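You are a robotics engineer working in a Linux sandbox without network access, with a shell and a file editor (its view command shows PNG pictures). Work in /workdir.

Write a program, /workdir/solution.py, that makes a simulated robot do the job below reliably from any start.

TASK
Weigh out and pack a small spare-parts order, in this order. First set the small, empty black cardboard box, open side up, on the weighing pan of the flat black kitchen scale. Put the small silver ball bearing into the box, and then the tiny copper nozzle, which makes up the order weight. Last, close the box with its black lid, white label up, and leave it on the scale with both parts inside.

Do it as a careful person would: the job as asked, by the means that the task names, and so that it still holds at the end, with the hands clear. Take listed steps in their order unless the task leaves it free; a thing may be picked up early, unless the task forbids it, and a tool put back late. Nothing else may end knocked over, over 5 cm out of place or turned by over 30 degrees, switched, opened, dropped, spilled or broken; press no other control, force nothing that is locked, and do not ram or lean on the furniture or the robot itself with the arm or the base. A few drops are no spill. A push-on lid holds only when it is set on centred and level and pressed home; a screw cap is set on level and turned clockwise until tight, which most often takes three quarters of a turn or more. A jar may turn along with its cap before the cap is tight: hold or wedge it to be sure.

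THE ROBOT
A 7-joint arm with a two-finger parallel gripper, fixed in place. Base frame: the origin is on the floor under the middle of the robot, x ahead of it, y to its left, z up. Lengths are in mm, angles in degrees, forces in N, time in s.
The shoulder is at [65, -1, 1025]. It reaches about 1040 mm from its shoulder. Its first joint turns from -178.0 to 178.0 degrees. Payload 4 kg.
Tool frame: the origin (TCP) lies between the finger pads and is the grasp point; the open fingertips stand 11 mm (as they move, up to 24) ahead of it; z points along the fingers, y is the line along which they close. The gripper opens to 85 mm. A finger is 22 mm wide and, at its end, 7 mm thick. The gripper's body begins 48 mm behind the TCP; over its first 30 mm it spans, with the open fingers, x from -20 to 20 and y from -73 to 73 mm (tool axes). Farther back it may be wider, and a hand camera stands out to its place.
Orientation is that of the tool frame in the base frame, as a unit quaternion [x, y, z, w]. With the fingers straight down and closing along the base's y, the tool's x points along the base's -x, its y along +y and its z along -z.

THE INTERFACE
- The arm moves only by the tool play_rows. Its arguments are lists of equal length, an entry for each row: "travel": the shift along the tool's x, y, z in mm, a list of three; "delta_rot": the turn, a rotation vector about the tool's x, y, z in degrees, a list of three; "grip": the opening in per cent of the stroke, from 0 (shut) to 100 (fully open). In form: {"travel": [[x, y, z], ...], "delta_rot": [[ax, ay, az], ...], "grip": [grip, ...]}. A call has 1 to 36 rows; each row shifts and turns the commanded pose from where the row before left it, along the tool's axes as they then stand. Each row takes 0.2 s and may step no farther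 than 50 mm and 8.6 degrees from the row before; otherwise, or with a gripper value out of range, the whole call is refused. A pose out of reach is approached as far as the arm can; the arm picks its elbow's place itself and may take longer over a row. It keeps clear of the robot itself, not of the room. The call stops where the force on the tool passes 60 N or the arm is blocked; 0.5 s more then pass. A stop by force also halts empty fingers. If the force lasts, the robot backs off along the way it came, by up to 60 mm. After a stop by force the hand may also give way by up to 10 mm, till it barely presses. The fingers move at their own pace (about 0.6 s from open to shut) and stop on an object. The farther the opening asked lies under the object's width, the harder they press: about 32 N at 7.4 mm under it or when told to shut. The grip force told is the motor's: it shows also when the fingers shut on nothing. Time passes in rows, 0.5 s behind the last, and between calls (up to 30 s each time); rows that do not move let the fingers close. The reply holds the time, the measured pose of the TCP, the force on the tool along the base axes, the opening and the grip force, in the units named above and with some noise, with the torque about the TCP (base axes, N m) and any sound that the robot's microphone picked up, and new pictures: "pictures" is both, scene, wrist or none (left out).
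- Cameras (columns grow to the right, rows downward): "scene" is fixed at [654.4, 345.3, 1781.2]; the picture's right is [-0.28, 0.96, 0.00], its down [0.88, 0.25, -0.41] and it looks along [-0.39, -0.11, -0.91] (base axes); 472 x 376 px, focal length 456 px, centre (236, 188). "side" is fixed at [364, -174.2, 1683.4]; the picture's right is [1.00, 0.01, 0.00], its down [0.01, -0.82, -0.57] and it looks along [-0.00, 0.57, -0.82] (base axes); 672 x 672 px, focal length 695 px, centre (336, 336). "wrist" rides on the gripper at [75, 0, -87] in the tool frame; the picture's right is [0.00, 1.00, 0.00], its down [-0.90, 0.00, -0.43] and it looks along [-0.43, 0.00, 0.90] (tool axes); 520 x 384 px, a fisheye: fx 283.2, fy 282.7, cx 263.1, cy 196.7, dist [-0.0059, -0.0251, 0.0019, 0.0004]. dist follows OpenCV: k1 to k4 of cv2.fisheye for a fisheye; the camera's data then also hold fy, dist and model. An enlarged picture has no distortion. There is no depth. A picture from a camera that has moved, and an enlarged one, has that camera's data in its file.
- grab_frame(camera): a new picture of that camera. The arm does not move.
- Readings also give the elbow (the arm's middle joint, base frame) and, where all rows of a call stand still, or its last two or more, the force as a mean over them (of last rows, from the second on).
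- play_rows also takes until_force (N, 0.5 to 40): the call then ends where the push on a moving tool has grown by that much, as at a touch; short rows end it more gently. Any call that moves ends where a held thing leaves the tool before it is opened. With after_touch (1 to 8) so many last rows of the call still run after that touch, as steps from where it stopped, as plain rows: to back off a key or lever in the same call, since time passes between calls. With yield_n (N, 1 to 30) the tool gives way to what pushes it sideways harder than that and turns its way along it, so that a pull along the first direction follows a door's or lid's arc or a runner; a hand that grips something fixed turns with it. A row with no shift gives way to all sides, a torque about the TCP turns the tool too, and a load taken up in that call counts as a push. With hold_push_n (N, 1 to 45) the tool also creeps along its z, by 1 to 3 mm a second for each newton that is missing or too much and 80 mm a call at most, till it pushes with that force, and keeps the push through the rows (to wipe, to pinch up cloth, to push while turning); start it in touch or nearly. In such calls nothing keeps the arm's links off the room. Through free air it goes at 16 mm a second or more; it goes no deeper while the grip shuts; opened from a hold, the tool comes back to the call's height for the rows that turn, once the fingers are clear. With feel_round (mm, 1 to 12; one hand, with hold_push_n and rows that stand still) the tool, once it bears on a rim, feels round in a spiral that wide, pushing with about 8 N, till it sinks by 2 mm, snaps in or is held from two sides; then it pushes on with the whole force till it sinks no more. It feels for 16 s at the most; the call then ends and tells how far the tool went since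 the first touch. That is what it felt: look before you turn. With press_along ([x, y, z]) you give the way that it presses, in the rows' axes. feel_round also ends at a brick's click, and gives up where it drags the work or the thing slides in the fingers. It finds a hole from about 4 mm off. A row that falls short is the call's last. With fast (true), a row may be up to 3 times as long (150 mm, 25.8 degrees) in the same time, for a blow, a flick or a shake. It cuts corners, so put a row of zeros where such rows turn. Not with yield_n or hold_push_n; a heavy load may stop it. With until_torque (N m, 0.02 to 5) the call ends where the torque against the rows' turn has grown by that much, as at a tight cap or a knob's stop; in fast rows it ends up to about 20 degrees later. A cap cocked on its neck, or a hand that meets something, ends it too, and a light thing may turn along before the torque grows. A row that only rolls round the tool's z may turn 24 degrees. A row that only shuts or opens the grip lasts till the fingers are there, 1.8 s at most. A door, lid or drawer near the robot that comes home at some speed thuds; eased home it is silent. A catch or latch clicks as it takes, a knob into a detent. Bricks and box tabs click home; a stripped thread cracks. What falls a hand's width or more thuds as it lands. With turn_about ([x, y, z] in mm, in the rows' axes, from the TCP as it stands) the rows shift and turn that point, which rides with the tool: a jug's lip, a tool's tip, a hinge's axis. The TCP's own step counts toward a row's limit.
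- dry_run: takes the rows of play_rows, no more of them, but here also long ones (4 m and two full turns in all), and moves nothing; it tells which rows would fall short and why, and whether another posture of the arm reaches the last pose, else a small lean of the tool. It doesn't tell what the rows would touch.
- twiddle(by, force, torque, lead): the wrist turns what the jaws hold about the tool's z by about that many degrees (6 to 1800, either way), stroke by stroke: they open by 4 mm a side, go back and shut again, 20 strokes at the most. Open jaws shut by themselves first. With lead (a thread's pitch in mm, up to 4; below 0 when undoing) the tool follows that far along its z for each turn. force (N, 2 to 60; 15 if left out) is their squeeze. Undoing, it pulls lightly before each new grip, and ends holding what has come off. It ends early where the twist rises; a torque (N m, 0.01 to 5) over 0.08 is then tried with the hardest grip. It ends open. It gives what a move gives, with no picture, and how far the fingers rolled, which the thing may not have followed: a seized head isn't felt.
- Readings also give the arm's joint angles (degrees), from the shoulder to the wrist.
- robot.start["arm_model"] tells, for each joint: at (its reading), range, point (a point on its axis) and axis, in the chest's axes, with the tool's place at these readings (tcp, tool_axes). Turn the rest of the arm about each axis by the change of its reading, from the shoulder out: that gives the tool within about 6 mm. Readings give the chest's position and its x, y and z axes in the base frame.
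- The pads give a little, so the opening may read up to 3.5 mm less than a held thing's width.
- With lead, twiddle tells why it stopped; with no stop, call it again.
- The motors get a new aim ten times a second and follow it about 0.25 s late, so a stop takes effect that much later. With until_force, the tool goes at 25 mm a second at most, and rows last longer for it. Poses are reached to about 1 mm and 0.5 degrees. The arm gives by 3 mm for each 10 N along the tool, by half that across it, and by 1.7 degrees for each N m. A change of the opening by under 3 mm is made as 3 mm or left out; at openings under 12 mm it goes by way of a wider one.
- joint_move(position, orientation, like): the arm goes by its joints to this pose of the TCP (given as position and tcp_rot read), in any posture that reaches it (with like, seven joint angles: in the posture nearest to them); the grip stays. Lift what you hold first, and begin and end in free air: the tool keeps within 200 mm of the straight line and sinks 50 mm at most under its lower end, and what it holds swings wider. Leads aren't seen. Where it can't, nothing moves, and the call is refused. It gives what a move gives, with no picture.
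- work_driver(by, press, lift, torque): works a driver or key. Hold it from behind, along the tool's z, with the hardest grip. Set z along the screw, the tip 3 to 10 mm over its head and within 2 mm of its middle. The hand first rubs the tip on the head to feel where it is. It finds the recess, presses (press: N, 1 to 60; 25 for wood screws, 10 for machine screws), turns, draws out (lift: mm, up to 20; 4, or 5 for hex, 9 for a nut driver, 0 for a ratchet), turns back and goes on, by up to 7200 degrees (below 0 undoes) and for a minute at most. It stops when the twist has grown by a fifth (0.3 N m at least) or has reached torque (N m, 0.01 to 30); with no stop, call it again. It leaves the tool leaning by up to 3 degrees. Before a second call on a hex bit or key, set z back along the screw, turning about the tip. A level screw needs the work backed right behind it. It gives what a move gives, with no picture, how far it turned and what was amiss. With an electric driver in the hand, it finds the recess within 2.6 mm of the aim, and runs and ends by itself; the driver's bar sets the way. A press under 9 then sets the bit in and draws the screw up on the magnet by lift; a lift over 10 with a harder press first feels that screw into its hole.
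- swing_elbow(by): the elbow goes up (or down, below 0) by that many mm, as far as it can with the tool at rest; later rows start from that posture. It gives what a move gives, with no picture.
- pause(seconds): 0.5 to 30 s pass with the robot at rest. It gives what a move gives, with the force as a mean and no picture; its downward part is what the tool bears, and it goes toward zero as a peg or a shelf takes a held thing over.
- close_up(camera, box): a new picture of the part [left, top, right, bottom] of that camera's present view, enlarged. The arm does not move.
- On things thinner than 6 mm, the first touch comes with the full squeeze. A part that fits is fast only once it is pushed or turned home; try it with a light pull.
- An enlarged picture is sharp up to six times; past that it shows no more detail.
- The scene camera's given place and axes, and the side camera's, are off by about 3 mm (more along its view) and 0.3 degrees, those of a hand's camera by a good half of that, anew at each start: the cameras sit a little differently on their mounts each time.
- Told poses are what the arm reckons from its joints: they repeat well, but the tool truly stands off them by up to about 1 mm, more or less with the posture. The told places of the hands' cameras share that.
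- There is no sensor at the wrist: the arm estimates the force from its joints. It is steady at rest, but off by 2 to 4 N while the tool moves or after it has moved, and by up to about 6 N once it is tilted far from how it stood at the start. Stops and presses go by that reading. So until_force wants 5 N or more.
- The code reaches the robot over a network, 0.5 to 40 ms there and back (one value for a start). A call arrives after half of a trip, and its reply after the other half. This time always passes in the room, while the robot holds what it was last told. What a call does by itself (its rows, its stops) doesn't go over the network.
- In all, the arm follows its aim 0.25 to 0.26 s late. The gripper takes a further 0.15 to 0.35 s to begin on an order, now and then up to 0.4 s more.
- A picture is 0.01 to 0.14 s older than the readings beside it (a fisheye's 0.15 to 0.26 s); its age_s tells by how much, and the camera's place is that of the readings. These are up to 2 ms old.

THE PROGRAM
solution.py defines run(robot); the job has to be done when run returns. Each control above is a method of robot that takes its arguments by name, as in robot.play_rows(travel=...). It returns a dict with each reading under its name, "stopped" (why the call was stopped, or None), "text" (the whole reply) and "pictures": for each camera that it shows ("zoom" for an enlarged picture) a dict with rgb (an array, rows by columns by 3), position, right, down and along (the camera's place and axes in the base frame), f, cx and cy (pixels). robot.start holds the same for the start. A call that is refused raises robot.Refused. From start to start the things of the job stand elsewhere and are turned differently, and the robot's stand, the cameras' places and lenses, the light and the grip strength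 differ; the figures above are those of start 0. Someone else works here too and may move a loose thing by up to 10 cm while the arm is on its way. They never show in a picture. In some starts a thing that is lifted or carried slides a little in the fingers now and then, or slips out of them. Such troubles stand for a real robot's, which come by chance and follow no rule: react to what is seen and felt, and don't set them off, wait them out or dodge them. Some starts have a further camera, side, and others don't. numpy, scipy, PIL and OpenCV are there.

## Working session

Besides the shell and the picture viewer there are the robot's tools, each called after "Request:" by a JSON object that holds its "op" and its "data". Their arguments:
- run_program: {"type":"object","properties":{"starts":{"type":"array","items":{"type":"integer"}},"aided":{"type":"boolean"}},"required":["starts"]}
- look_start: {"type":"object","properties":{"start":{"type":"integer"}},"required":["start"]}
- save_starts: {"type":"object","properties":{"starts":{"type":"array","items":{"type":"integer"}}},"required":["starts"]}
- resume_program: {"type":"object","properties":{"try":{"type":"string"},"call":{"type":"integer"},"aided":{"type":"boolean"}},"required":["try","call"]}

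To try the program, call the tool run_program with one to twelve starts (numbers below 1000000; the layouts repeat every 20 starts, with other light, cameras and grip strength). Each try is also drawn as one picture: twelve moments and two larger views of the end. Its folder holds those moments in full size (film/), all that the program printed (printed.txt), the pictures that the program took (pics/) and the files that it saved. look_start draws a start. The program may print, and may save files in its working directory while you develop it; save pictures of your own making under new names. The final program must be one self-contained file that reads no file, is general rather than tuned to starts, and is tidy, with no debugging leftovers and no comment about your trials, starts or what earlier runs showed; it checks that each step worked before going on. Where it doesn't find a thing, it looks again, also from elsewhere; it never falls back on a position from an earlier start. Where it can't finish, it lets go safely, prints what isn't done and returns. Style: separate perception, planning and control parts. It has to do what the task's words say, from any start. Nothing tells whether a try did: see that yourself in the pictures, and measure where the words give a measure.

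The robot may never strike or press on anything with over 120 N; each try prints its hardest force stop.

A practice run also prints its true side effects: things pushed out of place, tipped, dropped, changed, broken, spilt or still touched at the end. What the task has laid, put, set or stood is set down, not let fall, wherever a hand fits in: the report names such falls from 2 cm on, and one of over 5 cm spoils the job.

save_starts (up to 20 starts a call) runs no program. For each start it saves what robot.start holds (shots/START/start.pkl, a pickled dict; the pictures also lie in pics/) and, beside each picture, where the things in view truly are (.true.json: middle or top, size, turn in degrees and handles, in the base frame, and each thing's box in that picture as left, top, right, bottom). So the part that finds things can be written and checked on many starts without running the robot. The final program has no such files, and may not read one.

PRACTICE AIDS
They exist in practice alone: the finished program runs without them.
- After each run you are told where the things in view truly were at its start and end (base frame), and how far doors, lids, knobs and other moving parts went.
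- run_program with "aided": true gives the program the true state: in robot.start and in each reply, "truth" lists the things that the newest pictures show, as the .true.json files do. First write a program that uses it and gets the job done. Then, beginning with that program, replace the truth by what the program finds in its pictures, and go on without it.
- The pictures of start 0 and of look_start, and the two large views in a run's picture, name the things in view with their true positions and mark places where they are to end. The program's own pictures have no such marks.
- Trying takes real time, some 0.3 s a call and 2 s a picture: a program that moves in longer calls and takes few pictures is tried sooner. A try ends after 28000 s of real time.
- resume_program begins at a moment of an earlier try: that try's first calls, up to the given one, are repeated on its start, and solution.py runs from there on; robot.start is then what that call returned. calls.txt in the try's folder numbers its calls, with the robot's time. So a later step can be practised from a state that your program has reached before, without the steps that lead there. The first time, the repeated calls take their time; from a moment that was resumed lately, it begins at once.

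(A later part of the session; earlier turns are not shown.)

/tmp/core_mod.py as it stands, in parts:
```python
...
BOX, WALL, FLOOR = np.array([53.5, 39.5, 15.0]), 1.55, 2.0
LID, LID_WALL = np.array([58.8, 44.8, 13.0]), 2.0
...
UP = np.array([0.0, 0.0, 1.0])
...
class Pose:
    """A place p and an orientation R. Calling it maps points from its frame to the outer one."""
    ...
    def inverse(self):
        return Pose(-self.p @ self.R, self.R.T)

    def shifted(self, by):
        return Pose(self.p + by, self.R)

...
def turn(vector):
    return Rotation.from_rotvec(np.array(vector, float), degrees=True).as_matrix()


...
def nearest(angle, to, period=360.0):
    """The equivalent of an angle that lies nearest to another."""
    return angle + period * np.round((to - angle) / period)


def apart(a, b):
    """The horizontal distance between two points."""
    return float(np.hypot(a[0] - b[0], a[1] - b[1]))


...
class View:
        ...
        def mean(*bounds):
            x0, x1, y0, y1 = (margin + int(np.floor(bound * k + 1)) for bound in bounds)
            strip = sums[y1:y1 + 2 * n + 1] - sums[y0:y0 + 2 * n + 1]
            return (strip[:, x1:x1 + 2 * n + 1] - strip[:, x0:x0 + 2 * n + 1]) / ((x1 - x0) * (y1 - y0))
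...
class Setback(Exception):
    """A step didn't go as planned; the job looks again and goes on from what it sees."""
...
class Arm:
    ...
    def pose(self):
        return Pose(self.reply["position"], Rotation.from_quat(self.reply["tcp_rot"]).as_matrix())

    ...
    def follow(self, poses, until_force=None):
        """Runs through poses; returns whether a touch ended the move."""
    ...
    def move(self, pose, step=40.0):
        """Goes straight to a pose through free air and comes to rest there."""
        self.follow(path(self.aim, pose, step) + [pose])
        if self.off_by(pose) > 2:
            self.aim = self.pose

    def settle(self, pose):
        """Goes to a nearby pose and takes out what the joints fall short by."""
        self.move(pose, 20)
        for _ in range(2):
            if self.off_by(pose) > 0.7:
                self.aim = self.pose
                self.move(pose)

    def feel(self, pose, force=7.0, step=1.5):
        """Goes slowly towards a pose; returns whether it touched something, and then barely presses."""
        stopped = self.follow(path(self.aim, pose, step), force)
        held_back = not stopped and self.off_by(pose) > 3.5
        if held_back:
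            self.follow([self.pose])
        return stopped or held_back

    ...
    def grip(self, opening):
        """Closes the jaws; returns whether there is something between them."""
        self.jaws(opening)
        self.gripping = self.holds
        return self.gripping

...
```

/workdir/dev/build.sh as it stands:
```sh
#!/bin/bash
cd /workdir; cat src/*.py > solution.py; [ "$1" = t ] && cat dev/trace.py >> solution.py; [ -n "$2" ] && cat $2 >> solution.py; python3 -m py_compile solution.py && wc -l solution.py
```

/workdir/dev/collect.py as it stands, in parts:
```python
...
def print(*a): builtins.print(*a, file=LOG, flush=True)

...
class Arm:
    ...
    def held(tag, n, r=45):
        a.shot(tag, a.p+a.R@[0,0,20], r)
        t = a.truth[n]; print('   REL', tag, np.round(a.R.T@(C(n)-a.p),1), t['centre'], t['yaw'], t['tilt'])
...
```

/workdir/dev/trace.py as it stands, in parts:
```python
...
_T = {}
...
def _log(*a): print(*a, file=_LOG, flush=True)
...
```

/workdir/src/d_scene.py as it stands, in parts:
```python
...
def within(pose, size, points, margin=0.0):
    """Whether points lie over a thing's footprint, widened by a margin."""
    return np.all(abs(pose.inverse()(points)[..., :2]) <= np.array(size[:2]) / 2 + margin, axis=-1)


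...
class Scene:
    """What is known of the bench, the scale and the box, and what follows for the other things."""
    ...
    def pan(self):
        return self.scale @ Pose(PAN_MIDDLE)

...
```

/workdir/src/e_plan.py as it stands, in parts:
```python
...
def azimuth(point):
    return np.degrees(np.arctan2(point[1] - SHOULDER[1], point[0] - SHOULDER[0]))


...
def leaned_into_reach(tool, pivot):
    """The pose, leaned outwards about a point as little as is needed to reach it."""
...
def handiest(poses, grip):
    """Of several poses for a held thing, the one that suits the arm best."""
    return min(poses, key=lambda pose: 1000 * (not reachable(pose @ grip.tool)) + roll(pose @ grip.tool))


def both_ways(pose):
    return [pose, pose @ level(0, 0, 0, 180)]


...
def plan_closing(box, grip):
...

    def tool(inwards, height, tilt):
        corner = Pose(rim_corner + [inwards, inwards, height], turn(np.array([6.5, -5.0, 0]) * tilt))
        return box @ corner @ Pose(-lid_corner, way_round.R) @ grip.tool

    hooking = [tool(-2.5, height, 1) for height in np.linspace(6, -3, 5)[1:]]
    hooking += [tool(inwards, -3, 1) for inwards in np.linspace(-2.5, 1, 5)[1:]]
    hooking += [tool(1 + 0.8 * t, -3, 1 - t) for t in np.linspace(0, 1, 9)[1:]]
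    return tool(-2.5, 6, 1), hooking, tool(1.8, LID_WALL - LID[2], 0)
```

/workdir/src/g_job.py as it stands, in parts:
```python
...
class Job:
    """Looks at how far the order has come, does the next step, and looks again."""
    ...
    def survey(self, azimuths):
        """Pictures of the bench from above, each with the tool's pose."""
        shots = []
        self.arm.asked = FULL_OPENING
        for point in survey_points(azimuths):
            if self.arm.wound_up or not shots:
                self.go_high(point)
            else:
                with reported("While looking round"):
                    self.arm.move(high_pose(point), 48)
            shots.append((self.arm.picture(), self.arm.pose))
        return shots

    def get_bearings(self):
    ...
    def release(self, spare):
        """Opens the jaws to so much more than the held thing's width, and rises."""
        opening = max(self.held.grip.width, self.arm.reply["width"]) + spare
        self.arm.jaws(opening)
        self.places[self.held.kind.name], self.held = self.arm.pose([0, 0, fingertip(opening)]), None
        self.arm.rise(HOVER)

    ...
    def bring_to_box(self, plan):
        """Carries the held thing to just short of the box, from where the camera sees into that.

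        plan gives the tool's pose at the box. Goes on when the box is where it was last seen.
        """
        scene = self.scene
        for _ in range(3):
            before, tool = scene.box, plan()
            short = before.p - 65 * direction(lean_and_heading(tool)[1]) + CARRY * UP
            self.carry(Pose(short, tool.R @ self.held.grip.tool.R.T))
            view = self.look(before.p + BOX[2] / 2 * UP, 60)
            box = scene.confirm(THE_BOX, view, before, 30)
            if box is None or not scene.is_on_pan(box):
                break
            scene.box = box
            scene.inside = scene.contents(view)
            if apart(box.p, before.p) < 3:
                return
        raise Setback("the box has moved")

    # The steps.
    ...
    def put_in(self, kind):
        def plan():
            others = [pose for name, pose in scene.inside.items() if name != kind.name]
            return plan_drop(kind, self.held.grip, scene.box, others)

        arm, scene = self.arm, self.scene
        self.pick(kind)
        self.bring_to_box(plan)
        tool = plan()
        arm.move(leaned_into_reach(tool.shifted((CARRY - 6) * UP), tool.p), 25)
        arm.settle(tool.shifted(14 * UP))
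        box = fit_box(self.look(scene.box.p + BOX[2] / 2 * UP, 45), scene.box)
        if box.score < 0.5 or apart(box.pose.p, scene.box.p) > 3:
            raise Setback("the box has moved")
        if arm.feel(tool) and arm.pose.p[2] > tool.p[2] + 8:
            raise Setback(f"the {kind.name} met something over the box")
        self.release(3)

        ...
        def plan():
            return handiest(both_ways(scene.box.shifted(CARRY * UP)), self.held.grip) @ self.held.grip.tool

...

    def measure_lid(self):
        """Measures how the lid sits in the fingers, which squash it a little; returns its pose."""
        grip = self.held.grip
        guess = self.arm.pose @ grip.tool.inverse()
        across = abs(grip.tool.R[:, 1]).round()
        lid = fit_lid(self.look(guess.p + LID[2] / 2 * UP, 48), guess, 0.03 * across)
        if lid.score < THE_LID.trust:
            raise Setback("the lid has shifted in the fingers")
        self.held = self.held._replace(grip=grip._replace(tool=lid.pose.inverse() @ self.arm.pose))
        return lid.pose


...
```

View /workdir/runs/024_start130/film.png

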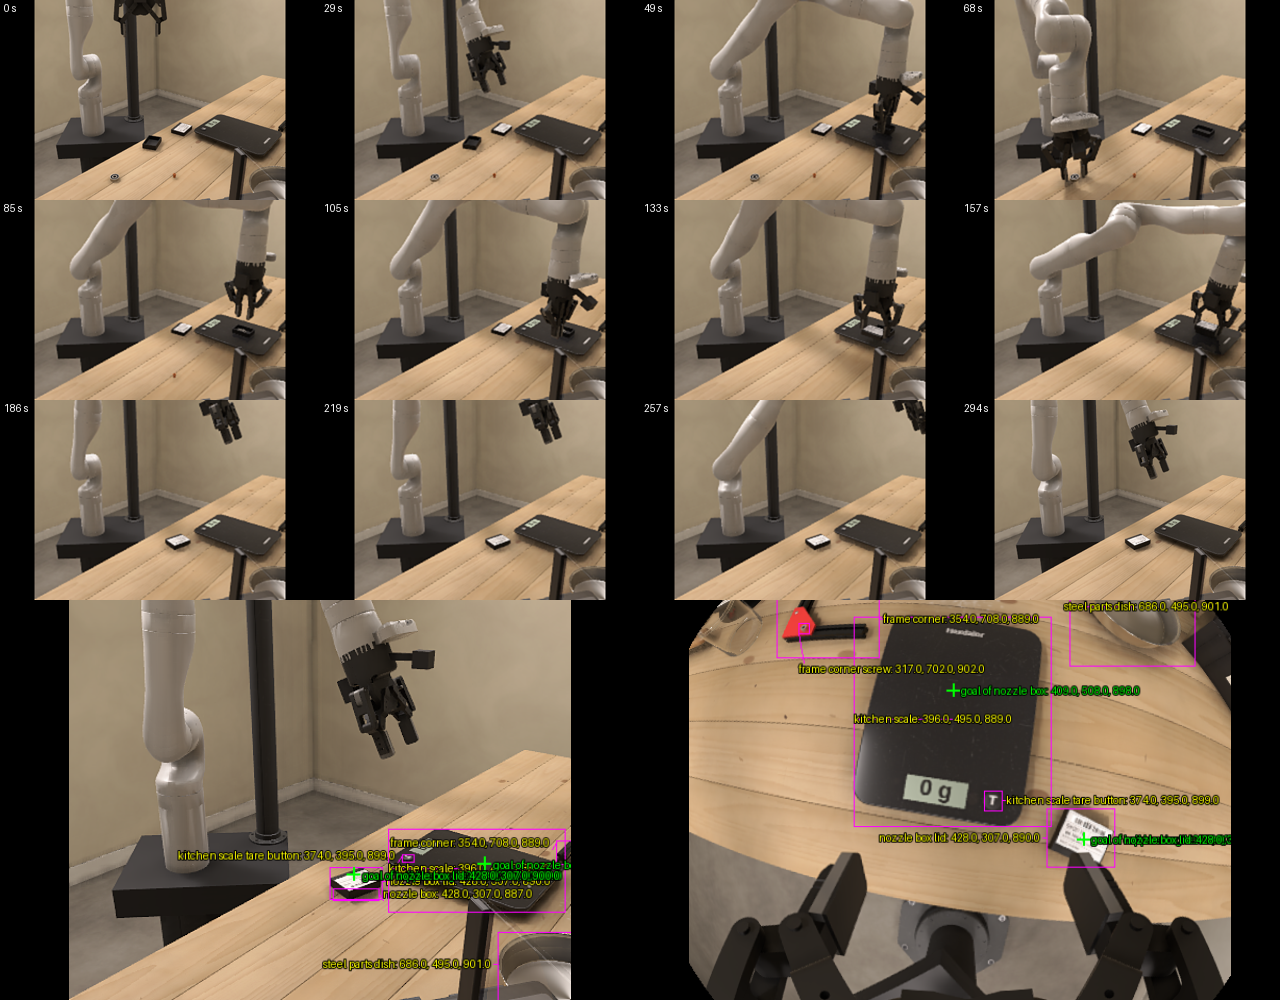

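```bash
cd /workdir && awk '/^plan_grip\(lid/{f=1} f{print} /^lid_on_box/{if(f)exit}' runs/024_start130/log.txt | grep -v "close_" | cut -c1-175; grep -l "^plan_grip(lid.*w58.8" runs/*/log.txt
```

```text
plan_grip(lid [346.1 332.3 879.5 y143.5 t0.1] arr(992, 3) 880.11 ([409.5 508.1 921.2 y45.4 t0.0],[409.5 508.1 921.2 y-134.6 t0.0]) False ()) -> grip[0.0 0.0 22.4 y-90.0 t0.0]w
   #103 play_ n5 [346.6 332.3 943.7 y53.2 t0.1] w71.0/0.1 F[0.6, 0.7, -0.1] j3=-24.1 j4=96.1 t122.1  
confirm( lid V40 [346.1 332.3 879.5 y143.5 t0.1]) -> [345.9 331.6 879.0 y143.6 t0.0] 0.0s TRUE [346.0, 332.0, 886.0] y144.0 t0 foot880.0
   #105 play_ n3 [345.9 331.4 922.0 y53.2 t0.0] w71.0/0.1 F[-0.6, 0.6, -0.8] j3=-23.6 j4=98.4 t123.2  
   #106 play_ n5 [346.3 331.7 901.6 y53.2 t0.0] w71.0/0.1 F[0.0, 0.9, 0.4] j3=-24.8 j4=100.0 t124.7  
confirm( lid V41 [345.9 331.6 879.0 y143.6 t0.0]) -> [345.5 331.7 879.4 y143.6 t0.0] 0.0s TRUE [346.0, 332.0, 886.0] y144.0 t0 foot880.0
   #108 play_ n2 [345.7 331.6 901.8 y53.1 t0.0] w71.0/0.1 F[-0.7, 1.1, 0.3] j3=-24.8 j4=100.1 t125.7  
   #109 play_ n1 [345.6 331.6 902.1 y53.6 t0.1] w57.7/19.9 F[-0.4, 0.7, 0.6] j3=-25.0 j4=100.1 t127.5  
pick( lid ([409.5 508.1 921.2 y45.4 t0.0],[409.5 508.1 921.2 y-134.6 t0.0])) -> None 0.3s TRUE [346.0, 332.0, 886.0] y144.0 t0 foot880.0
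   #110 play_ n4 [345.9 331.9 944.1 y53.6 t0.1] w57.7/19.7 F[0.7, 1.2, -2.2] j3=-26.0 j4=96.2 t128.8  
plan_detour([345.5 331.7 921.2] [455.8 462.5 921.2]  arr(551, 551)) -> [435.1 368.1 921.2] 0.0s
   #111 play_ n5 [436.0 367.6 943.7 y53.6 t0.1] w57.7/19.8 F[-1.5, -1.1, -0.3] j3=-23.6 j4=77.9 t130.4  
   #112 play_ n12 [456.7 462.1 943.4 y135.0 t0.1] w57.7/19.1 F[-0.3, 0.0, -0.2] j3=-39.3 j4=55.1 t133.3  
confirm( box V42 [409.5 508.1 897.2 y45.4 t0.0] 30) -> [410.0 507.4 897.5 y45.2 t0.0] 0.1s TRUE [409.0, 508.0, 905.0] y-135.0 t0 foot898.0
contents( V42) -> {bearing[411.4 501.8 899.5 y45.2 t0.0],nozzle[419.2 519.1 899.5 y-118.4 t0.0]} 0.0s
bring_to_box( plan) -> None 0.2s TRUE [409.0, 508.0, 905.0] y-135.0 t0 foot898.0
measure_lid() -> [456.8 462.0 920.4 y-135.1 t0.2] 0.0s TRUE [456.0, 462.0, 927.0] y-135.0 t0 foot921.0
   #115 play_ n4 [411.6 501.3 950.4 y135.4 t8.1] w57.7/19.1 F[-0.4, 0.2, -1.0] j3=-42.5 j4=62.9 t134.8  
measure_lid() -> [411.2 504.5 927.5 y-135.2 t7.9] 0.0s TRUE [411.0, 504.0, 934.0] y-135.0 t8 foot923.0
   #117 play_ n2 [411.4 501.5 946.8 y135.3 t8.6] w57.7/19.1 F[0.1, -1.0, 0.2] j3=-42.6 j4=64.0 t135.7  
   #118 play_ n2 [410.4 500.6 945.6 y135.8 t8.1] w57.7/19.3 F[-0.4, -0.7, 0.0] j3=-42.5 j4=63.7 t136.6  
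   #119 play_ n2 [410.2 501.3 946.8 y135.3 t8.6] w57.7/19.6 F[-0.7, -0.4, 0.1] j3=-42.6 j4=64.1 t137.8  
   #120 play_ n16 [410.3 511.3 934.7 y135.1 t0.5] w57.7/19.1 F[-0.1, -0.6, 3.8] j3=-38.0 j4=53.6 t141.5  
   #121 play_ n20 [410.4 512.0 923.3 y135.1 t0.6] w58.8/19.1 F[-1.4, -0.4, 13.5] j3=-37.8 j4=54.8 t146.0  
   #122 play_ n1 [410.7 512.1 923.8 y135.2 t0.6] w58.8/18.4 F[-0.2, 0.7, 1.0] j3=-37.8 j4=54.9 t146.7  
measure_lid() -> [412.0 513.0 906.3 y-134.8 t11.7] 0.0s TRUE [410.0, 512.0, 914.0] y-135.0 t11 foot901.0
is_closed([412.0 513.0 906.3 y-134.8 t11.7] [410.0 507.4 897.5 y45.2 t0.0]) -> False 0.0s
   #124 play_ n3 [410.0 512.0 945.4 y135.1 t0.6] w58.8/18.5 F[0.4, 0.8, 0.1] j3=-38.0 j4=52.5 t147.9  
   #125 play_ n4 [457.6 462.9 939.0 y135.3 t11.1] w58.8/18.4 F[-0.1, 0.1, -0.5] j3=-36.3 j4=32.7 t149.2  
confirm( box V46 [410.0 507.4 897.5 y45.2 t0.0] 30) -> [411.7 511.2 896.7 y44.9 t0.0] 0.1s TRUE [412.0, 513.0, 905.0] y-135.0 t0 foot898.0
contents( V46) -> {bearing[414.2 506.6 898.7 y44.9 t0.0],nozzle[421.9 523.6 898.7 y118.6 t0.0]} 0.0s
   #127 play_ n2 [457.3 463.1 939.4 y135.3 t11.1] w58.8/17.8 F[-0.1, 0.1, -0.5] j3=-36.3 j4=32.8 t150.2  
   #128 play_ n2 [458.7 466.6 938.6 y134.8 t11.1] w58.8/18.9 F[-0.5, -0.5, -1.0] j3=-36.1 j4=31.1 t151.1  
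confirm( box V47 [411.7 511.2 896.7 y44.9 t0.0] 30) -> [413.0 512.3 893.8 y45.0 t0.0] 0.1s TRUE [412.0, 513.0, 905.0] y-135.0 t0 foot898.0
contents( V47) -> {bearing[413.4 506.3 895.8 y45.0 t0.0],nozzle[421.3 524.0 895.8 y102.8 t0.0]} 0.0s
bring_to_box( plan) -> None 0.3s TRUE [412.0, 513.0, 905.0] y-135.0 t0 foot898.0
measure_lid() -> [457.3 465.2 921.4 y-135.2 t0.2] 0.0s TRUE [457.0, 466.0, 928.0] y-135.0 t0 foot922.0
   #131 play_ n4 [414.9 508.2 940.6 y135.2 t9.1] w58.8/18.3 F[1.3, -1.1, -0.3] j3=-42.0 j4=42.6 t152.6  
measure_lid() -> [413.2 509.2 923.4 y-135.4 t8.4] 0.0s TRUE [413.0, 508.0, 930.0] y-135.0 t8 foot919.0
   #133 play_ n2 [415.0 508.3 937.1 y135.2 t9.1] w58.8/18.6 F[0.4, -0.9, 1.2] j3=-41.9 j4=43.0 t153.6  
   #134 play_ n16 [414.3 516.9 928.5 y135.1 t11.0] w58.8/19.0 F[-1.3, -1.0, 9.2] j3=-37.3 j4=26.0 t157.3  
   #135 play_ n20 [414.0 517.5 923.7 y135.2 t10.6] w58.8/18.7 F[-0.5, -0.8, 2.5] j3=-37.3 j4=28.2 t160.6 stopped in row 14: the force on the tool changed b 
measure_lid() -> [412.4 516.8 907.8 y-136.6 t10.7] 0.0s TRUE [413.0, 516.0, 915.0] y-137.0 t11 foot904.0
is_closed([412.4 516.8 907.8 y-136.6 t10.7] [413.0 512.3 893.8 y45.0 t0.0]) -> False 0.0s
   #137 play_ n2 [414.6 517.0 937.0 y134.7 t11.0] w58.8/19.5 F[1.2, 0.4, -0.6] j3=-36.7 j4=24.1 t161.5  
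   #138 play_ n4 [459.7 469.0 933.5 y136.6 t15.5] w58.8/18.7 F[-1.7, 1.3, -1.2] j3=-31.6 j4=27.2 t162.8  
confirm( box V51 [413.0 512.3 893.8 y45.0 t0.0] 30) -> None 0.7s TRUE [458.0, 467.0, 915.0] y-135.0 t11 foot904.0
bring_to_box( plan) RAISED Setback the box has moved TRUE [458.0, 467.0, 915.0] y-135.0 t11 foot904.0
   #140 play_ n2 [459.7 469.1 937.0 y136.6 t15.5] w58.8/18.7 F[-1.5, 1.4, -2.0] j3=-31.5 j4=26.5 t164.6  
plan_detour([459.6 467.  921.4] [428.  308.  921.4]  arr(551, 551)) -> [443.8 387.5 921.4] 0.0s
   #141 play_ n4 [443.1 389.8 937.7 y136.6 t15.5] w58.8/18.3 F[0.8, 2.3, -0.4] j3=-34.0 j4=56.8 t166.0  
   #142 play_ n18 [430.8 306.7 938.2 y31.4 t14.9] w58.8/18.5 F[0.7, 1.5, -1.3] j3=-19.5 j4=78.2 t170.1  
   #143 play_ n4 [430.7 306.4 909.0 y31.6 t14.8] w58.8/18.9 F[-2.6, 0.1, 7.4] j3=-19.3 j4=81.1 t171.4  
   #144 play_ n16 [431.1 306.2 908.7 y31.6 t14.9] w58.8/18.4 F[-1.1, -0.1, 2.8] j3=-19.3 j4=81.0 t172.7 stopped in row 4: the force on the tool changed by 
   #145 play_ n2 [431.0 306.7 909.0 y31.6 t14.8] w58.8/18.3 F[-0.7, 0.1, 1.6] j3=-19.1 j4=80.6 t173.6  
   #146 play_ n1 [431.0 306.7 909.0 y31.6 t14.8] w70.7/0.0 F[-0.6, 0.2, 0.9] j3=-19.1 j4=80.6 t174.7  
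   #147 play_ n4 [430.4 306.6 951.3 y31.6 t14.8] w70.7/0.0 F[0.9, 0.1, -2.7] j3=-19.4 j4=76.9 t176.0  
put_aside() -> None 0.2s
let_go() -> None 0.2s
   #148 play_ n9 [395.5 488.2 951.7 y55.5 t25.2] w85.1/0.0 F[-1.0, 0.1, -1.2] j3=-17.7 j4=94.0 t178.3  
find( lid V52 [413.  512.3 893.8] 35) -> None 0.8s TRUE [428.0, 307.0, 890.0] y120.0 t0 foot884.0
lid_on_box() -> None 0.9s TRUE [428.0, 307.0, 890.0] y120.0 t0 foot884.0
runs/010_start6/log.txt
runs/011_start10/log.txt
runs/011_start6/log.txt
runs/017_start126/log.txt
runs/020_start6/log.txt
runs/021_start130/log.txt
runs/022_start213/log.txt
runs/023_start306/log.txt
runs/023_start310/log.txt
runs/024_start130/log.txt
```

```bash
cd /workdir && sed -n '116,123p' runs/024_start130/calls.txt | cut -c1-200; ls dev; for r in 010_start6 011_start10 017_start126 021_start130 022_start213 023_start306 023_start310 024_start319 024_start313; do echo $r; grep -B4 -m1 "^is_closed" runs/$r/log.txt | grep play_ | tail -2 | cut -c1-130; done
```

```text
116 134.8 s close_up
117 135.7 s play_rows
118 136.6 s play_rows
119 137.8 s play_rows
120 141.5 s play_rows
121 146.0 s play_rows
122 146.7 s play_rows
123 146.7 s close_up
build.sh
check.py
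collect.py
inject.py
inject2.py
layouts.py
lib0.py
lib1.py
load.py
mont.py
moved.py
replay.py
sc1.py
sc2.py
sc3.py
sheet.py
t_acc.py
t_close.py
t_col.py
t_dish.py
t_find.py
t_fing.py
t_geo.py
t_geo2.py
t_hem.py
t_hem2.py
t_lean.py
t_lean2.py
t_lean3.py
t_lid.py
t_mount.py
t_mount2.py
t_mount3.py
t_v.py
t_z.py
trace.py
010_start6
   #130 play_ n16 [407.4 510.9 931.8 y134.7 t0.5] w58.0/16.0 F[-1.5, 2.6, 0.9] j3=-25.3 j4=53.5 t174.7  
   #131 play_ n13 [407.8 512.0 922.4 y134.7 t0.5] w58.8/22.1 F[-1.7, 0.7, 5.9] j3=-25.2 j4=54.5 t177.8  
011_start10
   #116 play_ n16 [411.4 512.1 931.2 y135.0 t0.3] w58.0/11.2 F[1.2, 1.5, -2.4] j3=-39.5 j4=52.4 t159.8  
   #117 play_ n13 [411.1 512.2 923.8 y135.0 t0.3] w58.8/15.9 F[1.5, 1.4, 0.8] j3=-39.2 j4=53.4 t163.2 stopped in row 13: the force
017_start126
   #123 play_ n16 [407.3 509.7 931.1 y135.2 t1.1] w58.0/10.2 F[-1.0, -0.8, -0.8] j3=-27.7 j4=52.8 t149.0  
   #124 play_ n20 [408.1 509.8 923.3 y135.1 t0.7] w58.9/13.0 F[0.6, -0.5, 2.2] j3=-27.5 j4=53.9 t153.1 stopped in row 18: the forc
021_start130
   #268 play_ n16 [409.6 511.3 931.1 y134.7 t0.3] w58.1/17.1 F[2.2, -0.4, 1.1] j3=-34.5 j4=53.7 t280.6  
   #269 play_ n20 [409.9 511.7 923.1 y134.7 t0.6] w59.2/20.2 F[0.8, -1.1, 1.6] j3=-34.4 j4=55.1 t284.9 stopped in row 19: the forc
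022_start213
   #115 play_ n16 [480.5 513.3 936.9 y135.2 t0.5] w58.0/12.1 F[0.2, 0.6, -0.6] j3=-18.8 j4=34.4 t132.5  
   #116 play_ n20 [480.4 513.4 928.3 y135.2 t0.1] w58.9/15.0 F[-1.2, 0.5, 1.5] j3=-18.9 j4=37.0 t137.0 stopped in row 20: the forc
023_start306
   #122 play_ n16 [406.5 510.5 930.7 y134.7 t0.1] w58.0/13.7 F[0.7, 0.4, -0.9] j3=-27.3 j4=54.7 t140.7  
   #123 play_ n20 [406.6 511.2 922.7 y134.7 t0.2] w58.8/17.2 F[-0.1, 0.4, 0.4] j3=-27.2 j4=55.5 t144.8 stopped in row 18: the forc
023_start310
   #137 play_ n16 [407.6 513.2 933.9 y134.6 t0.6] w58.0/19.8 F[-0.2, -0.3, 2.4] j3=-35.5 j4=53.1 t159.9  
   #138 play_ n20 [408.4 514.1 923.0 y134.6 t0.4] w59.2/20.3 F[2.4, -1.6, 1.2] j3=-35.1 j4=53.9 t164.7 stopped in row 20: the forc
024_start319
   #116 play_ n16 [442.1 476.3 932.6 y45.5 t0.5] w43.9/18.0 F[-0.1, -0.8, 0.8] j3=-16.1 j4=55.6 t143.7  
   #117 play_ n20 [442.2 476.4 925.4 y45.4 t0.2] w44.9/20.9 F[-0.4, -0.6, 2.0] j3=-16.0 j4=57.0 t147.8 stopped in row 18: the forc
024_start313
   #124 play_ n16 [476.9 511.8 934.3 y44.5 t0.3] w44.4/18.3 F[0.9, -0.8, -0.3] j3=-6.3 j4=37.2 t151.6  
   #125 play_ n20 [477.1 512.5 926.2 y44.5 t0.3] w45.2/21.2 F[0.9, -0.2, 1.0] j3=-6.3 j4=38.3 t155.9 stopped in row 19: the force 
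```

```bash
cd /workdir && cat > solution.py <<'EOF'
import numpy as np
def run(robot):
    r = robot.close_up(camera="wrist", box=[170, 120, 356, 306])
    print(robot.start["position"], robot.start["wrist_force"])
    for t in r["truth"]:
        if "box" in t["name"]: print(t)
EOF
```

```text
(no output)
```

Request:
{"op": "resume_program", "data": {"try": "024_start130", "call": 120, "aided": true}}

```text
start 130: the program ran to its end; ended at 142 s after 1 calls; force stops 0; side effects: nozzle box lid is still touched; picture: runs/025_start130/film.png
truly, at the start (base frame, mm): nozzle box middle [424.0, 234.0, 887.0], turned 158.0 degrees; kitchen scale pan top [409.0, 508.0, 898.0], turned -45.0 degrees; ball bearing middle [574.0, 137.0, 883.0], turned 143.0 degrees; copper nozzle middle [578.0, 279.0, 886.0], turned -49.0 degrees; nozzle box lid middle [346.0, 332.0, 886.0], turned 144.0 degrees; kitchen scale tare button middle [374.0, 395.0, 899.0], slid to -0.0 (shut 0.0, open 2.0); kitchen scale middle [396.0, 495.0, 889.0], turned -45.0 degrees
truly, at the end (base frame, mm): nozzle box middle [411.0, 511.0, 907.0], turned -135.0 degrees; kitchen scale pan top [409.0, 508.0, 898.0], turned -45.0 degrees; ball bearing middle [412.0, 506.0, 905.0], turned -97.0 degrees; copper nozzle middle [420.0, 523.0, 906.0], turned -24.0 degrees; nozzle box lid middle [410.0, 511.0, 919.0], turned -135.0 degrees; kitchen scale middle [396.0, 495.0, 889.0], turned -45.0 degrees; kitchen scale tare button middle [374.0, 395.0, 899.0], slid to -0.0 (shut 0.0, open 2.0); frame corner middle [354.0, 708.0, 889.0], turned -45.0 degrees; steel parts dish middle [686.0, 495.0, 901.0], turned -45.0 degrees; orange test cube middle [664.0, 644.0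, 890.0], turned 5.0 degrees; white test cube middle [705.0, 621.0, 890.0], turned -20.0 degrees; blue test cube middle [724.0, 580.0, 890.0], turned -45.0 degrees; filament dryer cord middle [649.0, 778.0, 891.0]; spares case latch middle [768.0, 301.0, 965.0], slid to 0.0 (shut 0.0, open 26.0); battery charger middle [795.0, 710.0, 901.0], turned -45.0 degrees
truly, parts that move: kitchen scale tare button slides from 0 (shut) to 2 (open) mm: -0 at the start, -0 to -0 on the way, -0 at the end; spares case latch slides from 0 (shut) to 26 (open) mm: 0 at the start, 0 to 0 on the way, 0 at the end; spares case lid turns from 0 (shut) to 96 (open) degrees: -0 at the start, -0 to -0 on the way, -0 at the end; frame corner screw turns from 0 (shut) to 1440 (open) degrees: 0 at the start, 0 to 0 on the way, 0 at the end; filament dryer dial turns from 0 (shut) to 180 (open) degrees: 0 at the start, 0 to 0 on the way, 0 at the end
[410.0, 511.3, 934.7] [-0.1, -0.6, 3.8]
{'name': 'nozzle box', 'centre': [411.0, 511.0, 907.0], 'size': [54.0, 40.0, 15.0], 'yaw': -135.0, 'tilt': 4, 'foot_top_z': [898.0, 916.0]}
{'name': 'nozzle box lid', 'centre': [410.0, 511.0, 919.0], 'size': [59.0, 45.0, 13.0], 'yaw': -135.0, 'tilt': 0, 'foot_top_z': [912.0, 925.0]}
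```

```bash
cd /workdir && ls runs/024_start130 | head -20; cat dev/t_close.py | head -40
```

```text
calls.txt
film
film.png
log.txt
pics
printed.txt
scene_calls.pkl
solution.py
views.pkl
from load import *
import time
ns=core(); globals().update(ns)
NM={'scale':'kitchen scale','box':'nozzle box','rim':'nozzle box','lid':'nozzle box lid','bearing':'ball bearing','nozzle':'copper nozzle'}
k=sys.argv[1]; tags=sys.argv[2].split(',')
fit={'rim':fit_box,'lid':fit_lid,'bearing':fit_bearing}.get(k)
for r in RUNS:
    S,m=views(ns,r); V=[s['v'] for s in S if s['tag']=='survey']
    B=measure_bench(V)._replace(z=880); out=r[9:]
    for s in S:
        if s['tag'] not in tags or NM[k] not in s['seen']: continue
        G=true(ns,s,NM[k]); v=s['v']; half=110 if 'wide' in s['tag'] else 15
        F=ns['spot_'+k](v,B,level(G.p[0]+3,G.p[1]-2,G.p[2]),half)
        if not F: out+=f" |{s['tag'][4:]} NONE"; continue
        f=F[0]; out+=f" |{s['tag'][4:]} {f.score:.2f}/{F[1].score if len(F)>1 else 0:.2f} {apart(f.pose.p,G.p):.1f}"
        if k=='scale': out+=f' y{nearest(f.pose.yaw-G.yaw,0):.0f}'
        if fit:
            f=fit(v,f.pose); out+=f" f{f.score:.2f} {apart(f.pose.p,G.p):.1f}"+(f" z{f.pose.p[2]-G.p[2]:.1f} t{f.pose.tilt:.0f}" if k!='rim' else '')+(f" y{nearest(f.pose.yaw-G.yaw,0,180 if k=='rim' else 360):.1f}" if k!='bearing' else '')
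    print(out)
```

```bash
cd /workdir && cat > dev/t_conf.py <<'EOF'
import glob,re,numpy as np
B=[];L=[]
for d in sorted(glob.glob('/workdir/runs/0[12]*')):
    try: T=open(d+'/log.txt').read().split('\n')
    except Exception: continue
    if int(d.split('/')[-1][:3])<16: continue
    last=None
    for l in T:
        a=re.match(r'confirm\( box V\d+ .* 30\) -> \[(\S+) (\S+) (\S+) y(\S+) t(\S+)\].*TRUE \[(\S+), (\S+), (\S+)\] y(\S+) t0 foot(\S+)',l)
        if a: v=list(map(float,a.groups())); last=[v[0]-v[5],v[1]-v[6],v[2]-v[9]]
        a=re.match(r'measure_lid\(\) -> \[(\S+) (\S+) (\S+) y(\S+) t(\S+)\].*TRUE \[(\S+), (\S+), (\S+)\] y(\S+) t0 foot(\S+)',l)
        if a and last:
            v=list(map(float,a.groups())); lid=[v[0]-v[5],v[1]-v[6],v[2]-v[9]]
            B.append(last);L.append(lid)
            if abs(last[2]-lid[2])>1.8 or np.hypot(last[0]-lid[0],last[1]-lid[1])>2: print(d[-13:],np.round(last,1),np.round(lid,1))
            last=None
B,L=np.array(B),np.array(L); D=B-L
print(len(B),'box',B.mean(0).round(2),B.std(0).round(2),'lid',L.mean(0).round(2),L.std(0).round(2),'diff',D.mean(0).round(2),D.std(0).round(2))
EOF
python3 dev/t_conf.py; cat dev/inject2.py | head -40
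```

```text
/024_start130 [ 1.  -0.7 -4.2] [ 0.3 -0.8 -0.6]
81 box [-0.31 -0.27 -1.11] [0.78 0.64 0.66] lid [-0.02 -0.13 -0.7 ] [0.65 0.49 0.44] diff [-0.29 -0.14 -0.41] [0.55 0.58 0.63]

# ---- dev: troubles on purpose, to practise recovery
_MODE = {0: "lie", 5: "lie", 7: "lie", 14: "lie", 18: "lie", 9: "lie", 1: "scale", 2: "scale", 3: "boxoff", 4: "boxoff2", 6: "blind", 8: "boxshift"}
def _layout(start):
    for t in start["truth"]:
        if t["name"] == "nozzle box":
            return min(_LAY, key=lambda i: apart(_LAY[i], t["centre"]))
_carry, _state = Job.carry, {}
def _carry2(self, goal):
    m = _state.get("m")
    if m == "lie" and self.held.kind is THE_NOZZLE:
        _state["m"] = None
        self.arm.rise(30)
        self.arm.move(Pose(self.arm.aim.p, self.arm.aim.R @ turn([0, 14, 0])))
        self.arm.jaws(15)
        _log("INJECTED", m)
        raise Setback("injected")
    if m == "scale" and self.held.kind is THE_BOX:
        pass
    return _carry(self, goal)
Job.carry = _carry2
_sb = Job.set_box
def _sb2(self):
    if _state.get("m") == "scale":
        _state["m"] = None
        self.scene.scale = self.scene.scale.shifted(np.array([-50, 55, 0.0]) * (1 if _state["l"] == 1 else -0.6))
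        _log("INJECTED scale")
    return _sb(self)
Job.set_box = _sb2
_pi = Job.put_in
def _pi2(self, kind):
    _pi(self, kind)
    m = _state.get("m")
    if (m in ("boxoff", "boxshift") and kind is THE_BEARING) or (m == "boxoff2" and kind is THE_NOZZLE):
        _state["m"] = None
        box, place = self.scene.box, self.places["box"]
        self.pick(THE_BOX)
        if m == "boxshift":
            g = self.held.origin @ level(35, 30, 0, 20); self.carry(g.shifted(12 * UP)); self.set_down(g)
        else:
```

```bash
cd /workdir && python3 - <<'EOF'
p='src/e_plan.py'; s=open(p).read()
old=s[s.index("    def tool(inwards, height, tilt):"):]
new='''    def tool(inwards, height, tilt):
        corner = Pose(rim_corner + [inwards, inwards, height], turn(np.array([10.0, -8.0, 0]) * tilt))
        return box @ corner @ Pose(-lid_corner, way_round.R) @ grip.tool

    hooking = [tool(-2.5, height, 1) for height in np.linspace(6, -3.5, 5)[1:]]
    hooking += [tool(inwards, -3.5, 1) for inwards in np.linspace(-2.5, 1, 5)[1:]]
    hooking += [tool(1 + 2 * t, -3.5 - t, 1 - t) for t in np.linspace(0, 1, 11)[1:]]
    return tool(-2.5, 6, 1), hooking, tool(3, LID_WALL - LID[2], 0)
'''
s=s.replace(old,new); open(p,'w').write(s)

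p='src/g_job.py'; s=open(p).read()
s=s.replace('''        plan gives the tool's pose at the box. Goes on when the box is where it was last seen.
''','''        plan gives the tool's pose at the box. Returns whether the box is seen there, on the pan.
''')
s=s.replace('''            if apart(box.p, before.p) < 3:
                return
        raise Setback("the box has moved")
''','''            if apart(box.p, before.p) < 3:
                return True
        return False
''')
s=s.replace('''        self.bring_to_box(plan)
        tool = plan()
''','''        if not self.bring_to_box(plan):
            raise Setback("the box has moved")
        tool = plan()
''')
a=s.index("        for _ in range(3):\n            self.bring_to_box(plan)"); b=s.index("    def measure_lid(self):")
s=s[:a]+'''        if self.bring_to_box(plan):
            self.hook_lid()
        elif within(scene.box, LID, self.held.origin.p):    # the box has come along, wedged in the lid
            arm.move(leaned_into_reach(plan(), scene.box.p))
        else:
            raise Setback("the box has moved")
        home = plan_closing(scene.box, self.held.grip)[2]
        arm.feel(home.shifted(-12 * UP), 12, 1)
        arm.move(arm.aim.shifted(0.7 * UP))
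        self.release(12)

    def hook_lid(self):
        """Gets the lid's walls over the rim of the box, provided that both parts are in that."""
        arm, box = self.arm, self.scene.box
        if len(self.scene.inside) < 2:
            raise Setback("a part is missing from the box")
        self.measure_lid()
        arm.move(plan_closing(box, self.held.grip)[0].shifted(3 * UP), 25)
        self.measure_lid()
        above, hooking, _ = plan_closing(box, self.held.grip)
        arm.settle(above)
        arm.follow(hooking)

'''+s[b:]
s=s.replace('''which squash it a little; returns its pose."""''','''which squash it a little."""''').replace('''self.arm.pose))
        return lid.pose
''','''self.arm.pose))
''')
open(p,'w').write(s)
EOF
cat > dev/inject3.py <<'EOF'


# ---- dev: many closings with errors put in, old and new hooking
_rng = np.random.default_rng()
_st = dict(n=0, var="B", err=np.zeros(3))
_pcB = plan_closing
def _pcA(box, grip):
    box = min(both_ways(box), key=lambda pose: abs(nearest(pose.yaw - azimuth(pose.p), 0)))
    way_round = box.inverse() @ handiest(both_ways(box.shifted(20 * UP)), grip)
    rim_corner = BOX * [-0.5, -0.5, 1]
    lid_corner = (LID - 2 * LID_WALL) * [-0.5, -0.5, 0]
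    def tool(inwards, height, tilt):
        corner = Pose(rim_corner + [inwards, inwards, height], turn(np.array([6.5, -5.0, 0]) * tilt))
        return box @ corner @ Pose(-lid_corner, way_round.R) @ grip.tool
    hooking = [tool(-2.5, height, 1) for height in np.linspace(6, -3, 5)[1:]]
    hooking += [tool(inwards, -3, 1) for inwards in np.linspace(-2.5, 1, 5)[1:]]
    hooking += [tool(1 + 0.8 * t, -3, 1 - t) for t in np.linspace(0, 1, 9)[1:]]
    return tool(-2.5, 6, 1), hooking, tool(1.8, LID_WALL - LID[2], 0)
def plan_closing(box, grip):
    return (_pcA if _st["var"] == "A" else _pcB)(box.shifted(_st["err"]), grip)
_ns = Job.next_step
Job.MOST_STEPS = 24
def _ns2(self):
    step = _ns(self)
    if _st.get("pending"):
        t = _T["nozzle box lid"]
        _log("STRESS", _st["var"], _st["err"].round(1), "ok" if t["centre"][2] < 909.5 and t["tilt"] < 2 else "FAIL", t["centre"], t["tilt"], "said", step is None)
        _st["pending"] = False
    if step is None and _st["n"] < 8:
        step = self.close_box
    if step == self.close_box:
        _st["n"] += 1
        if _st["n"] <= 8:
            _st["var"] = "AB"[_st["n"] % 2]
            if _st["n"] % 2: _st["e"] = _rng.uniform(-1, 1, 3) * [1.5, 1.5, 2.5]
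            _st["err"] = _st["e"]
        else:
            _st["var"], _st["err"] = "B", np.zeros(3)
        _st["pending"] = True
    return step
Job.next_step = _ns2
Scene.learn_height = (lambda f: lambda s, p: None if s.box and within(s.box, LID, p.p) and _st["n"] else f(s, p))(Scene.learn_height)
EOF
dev/build.sh t dev/inject3.py
```

```text
1487 solution.py
```

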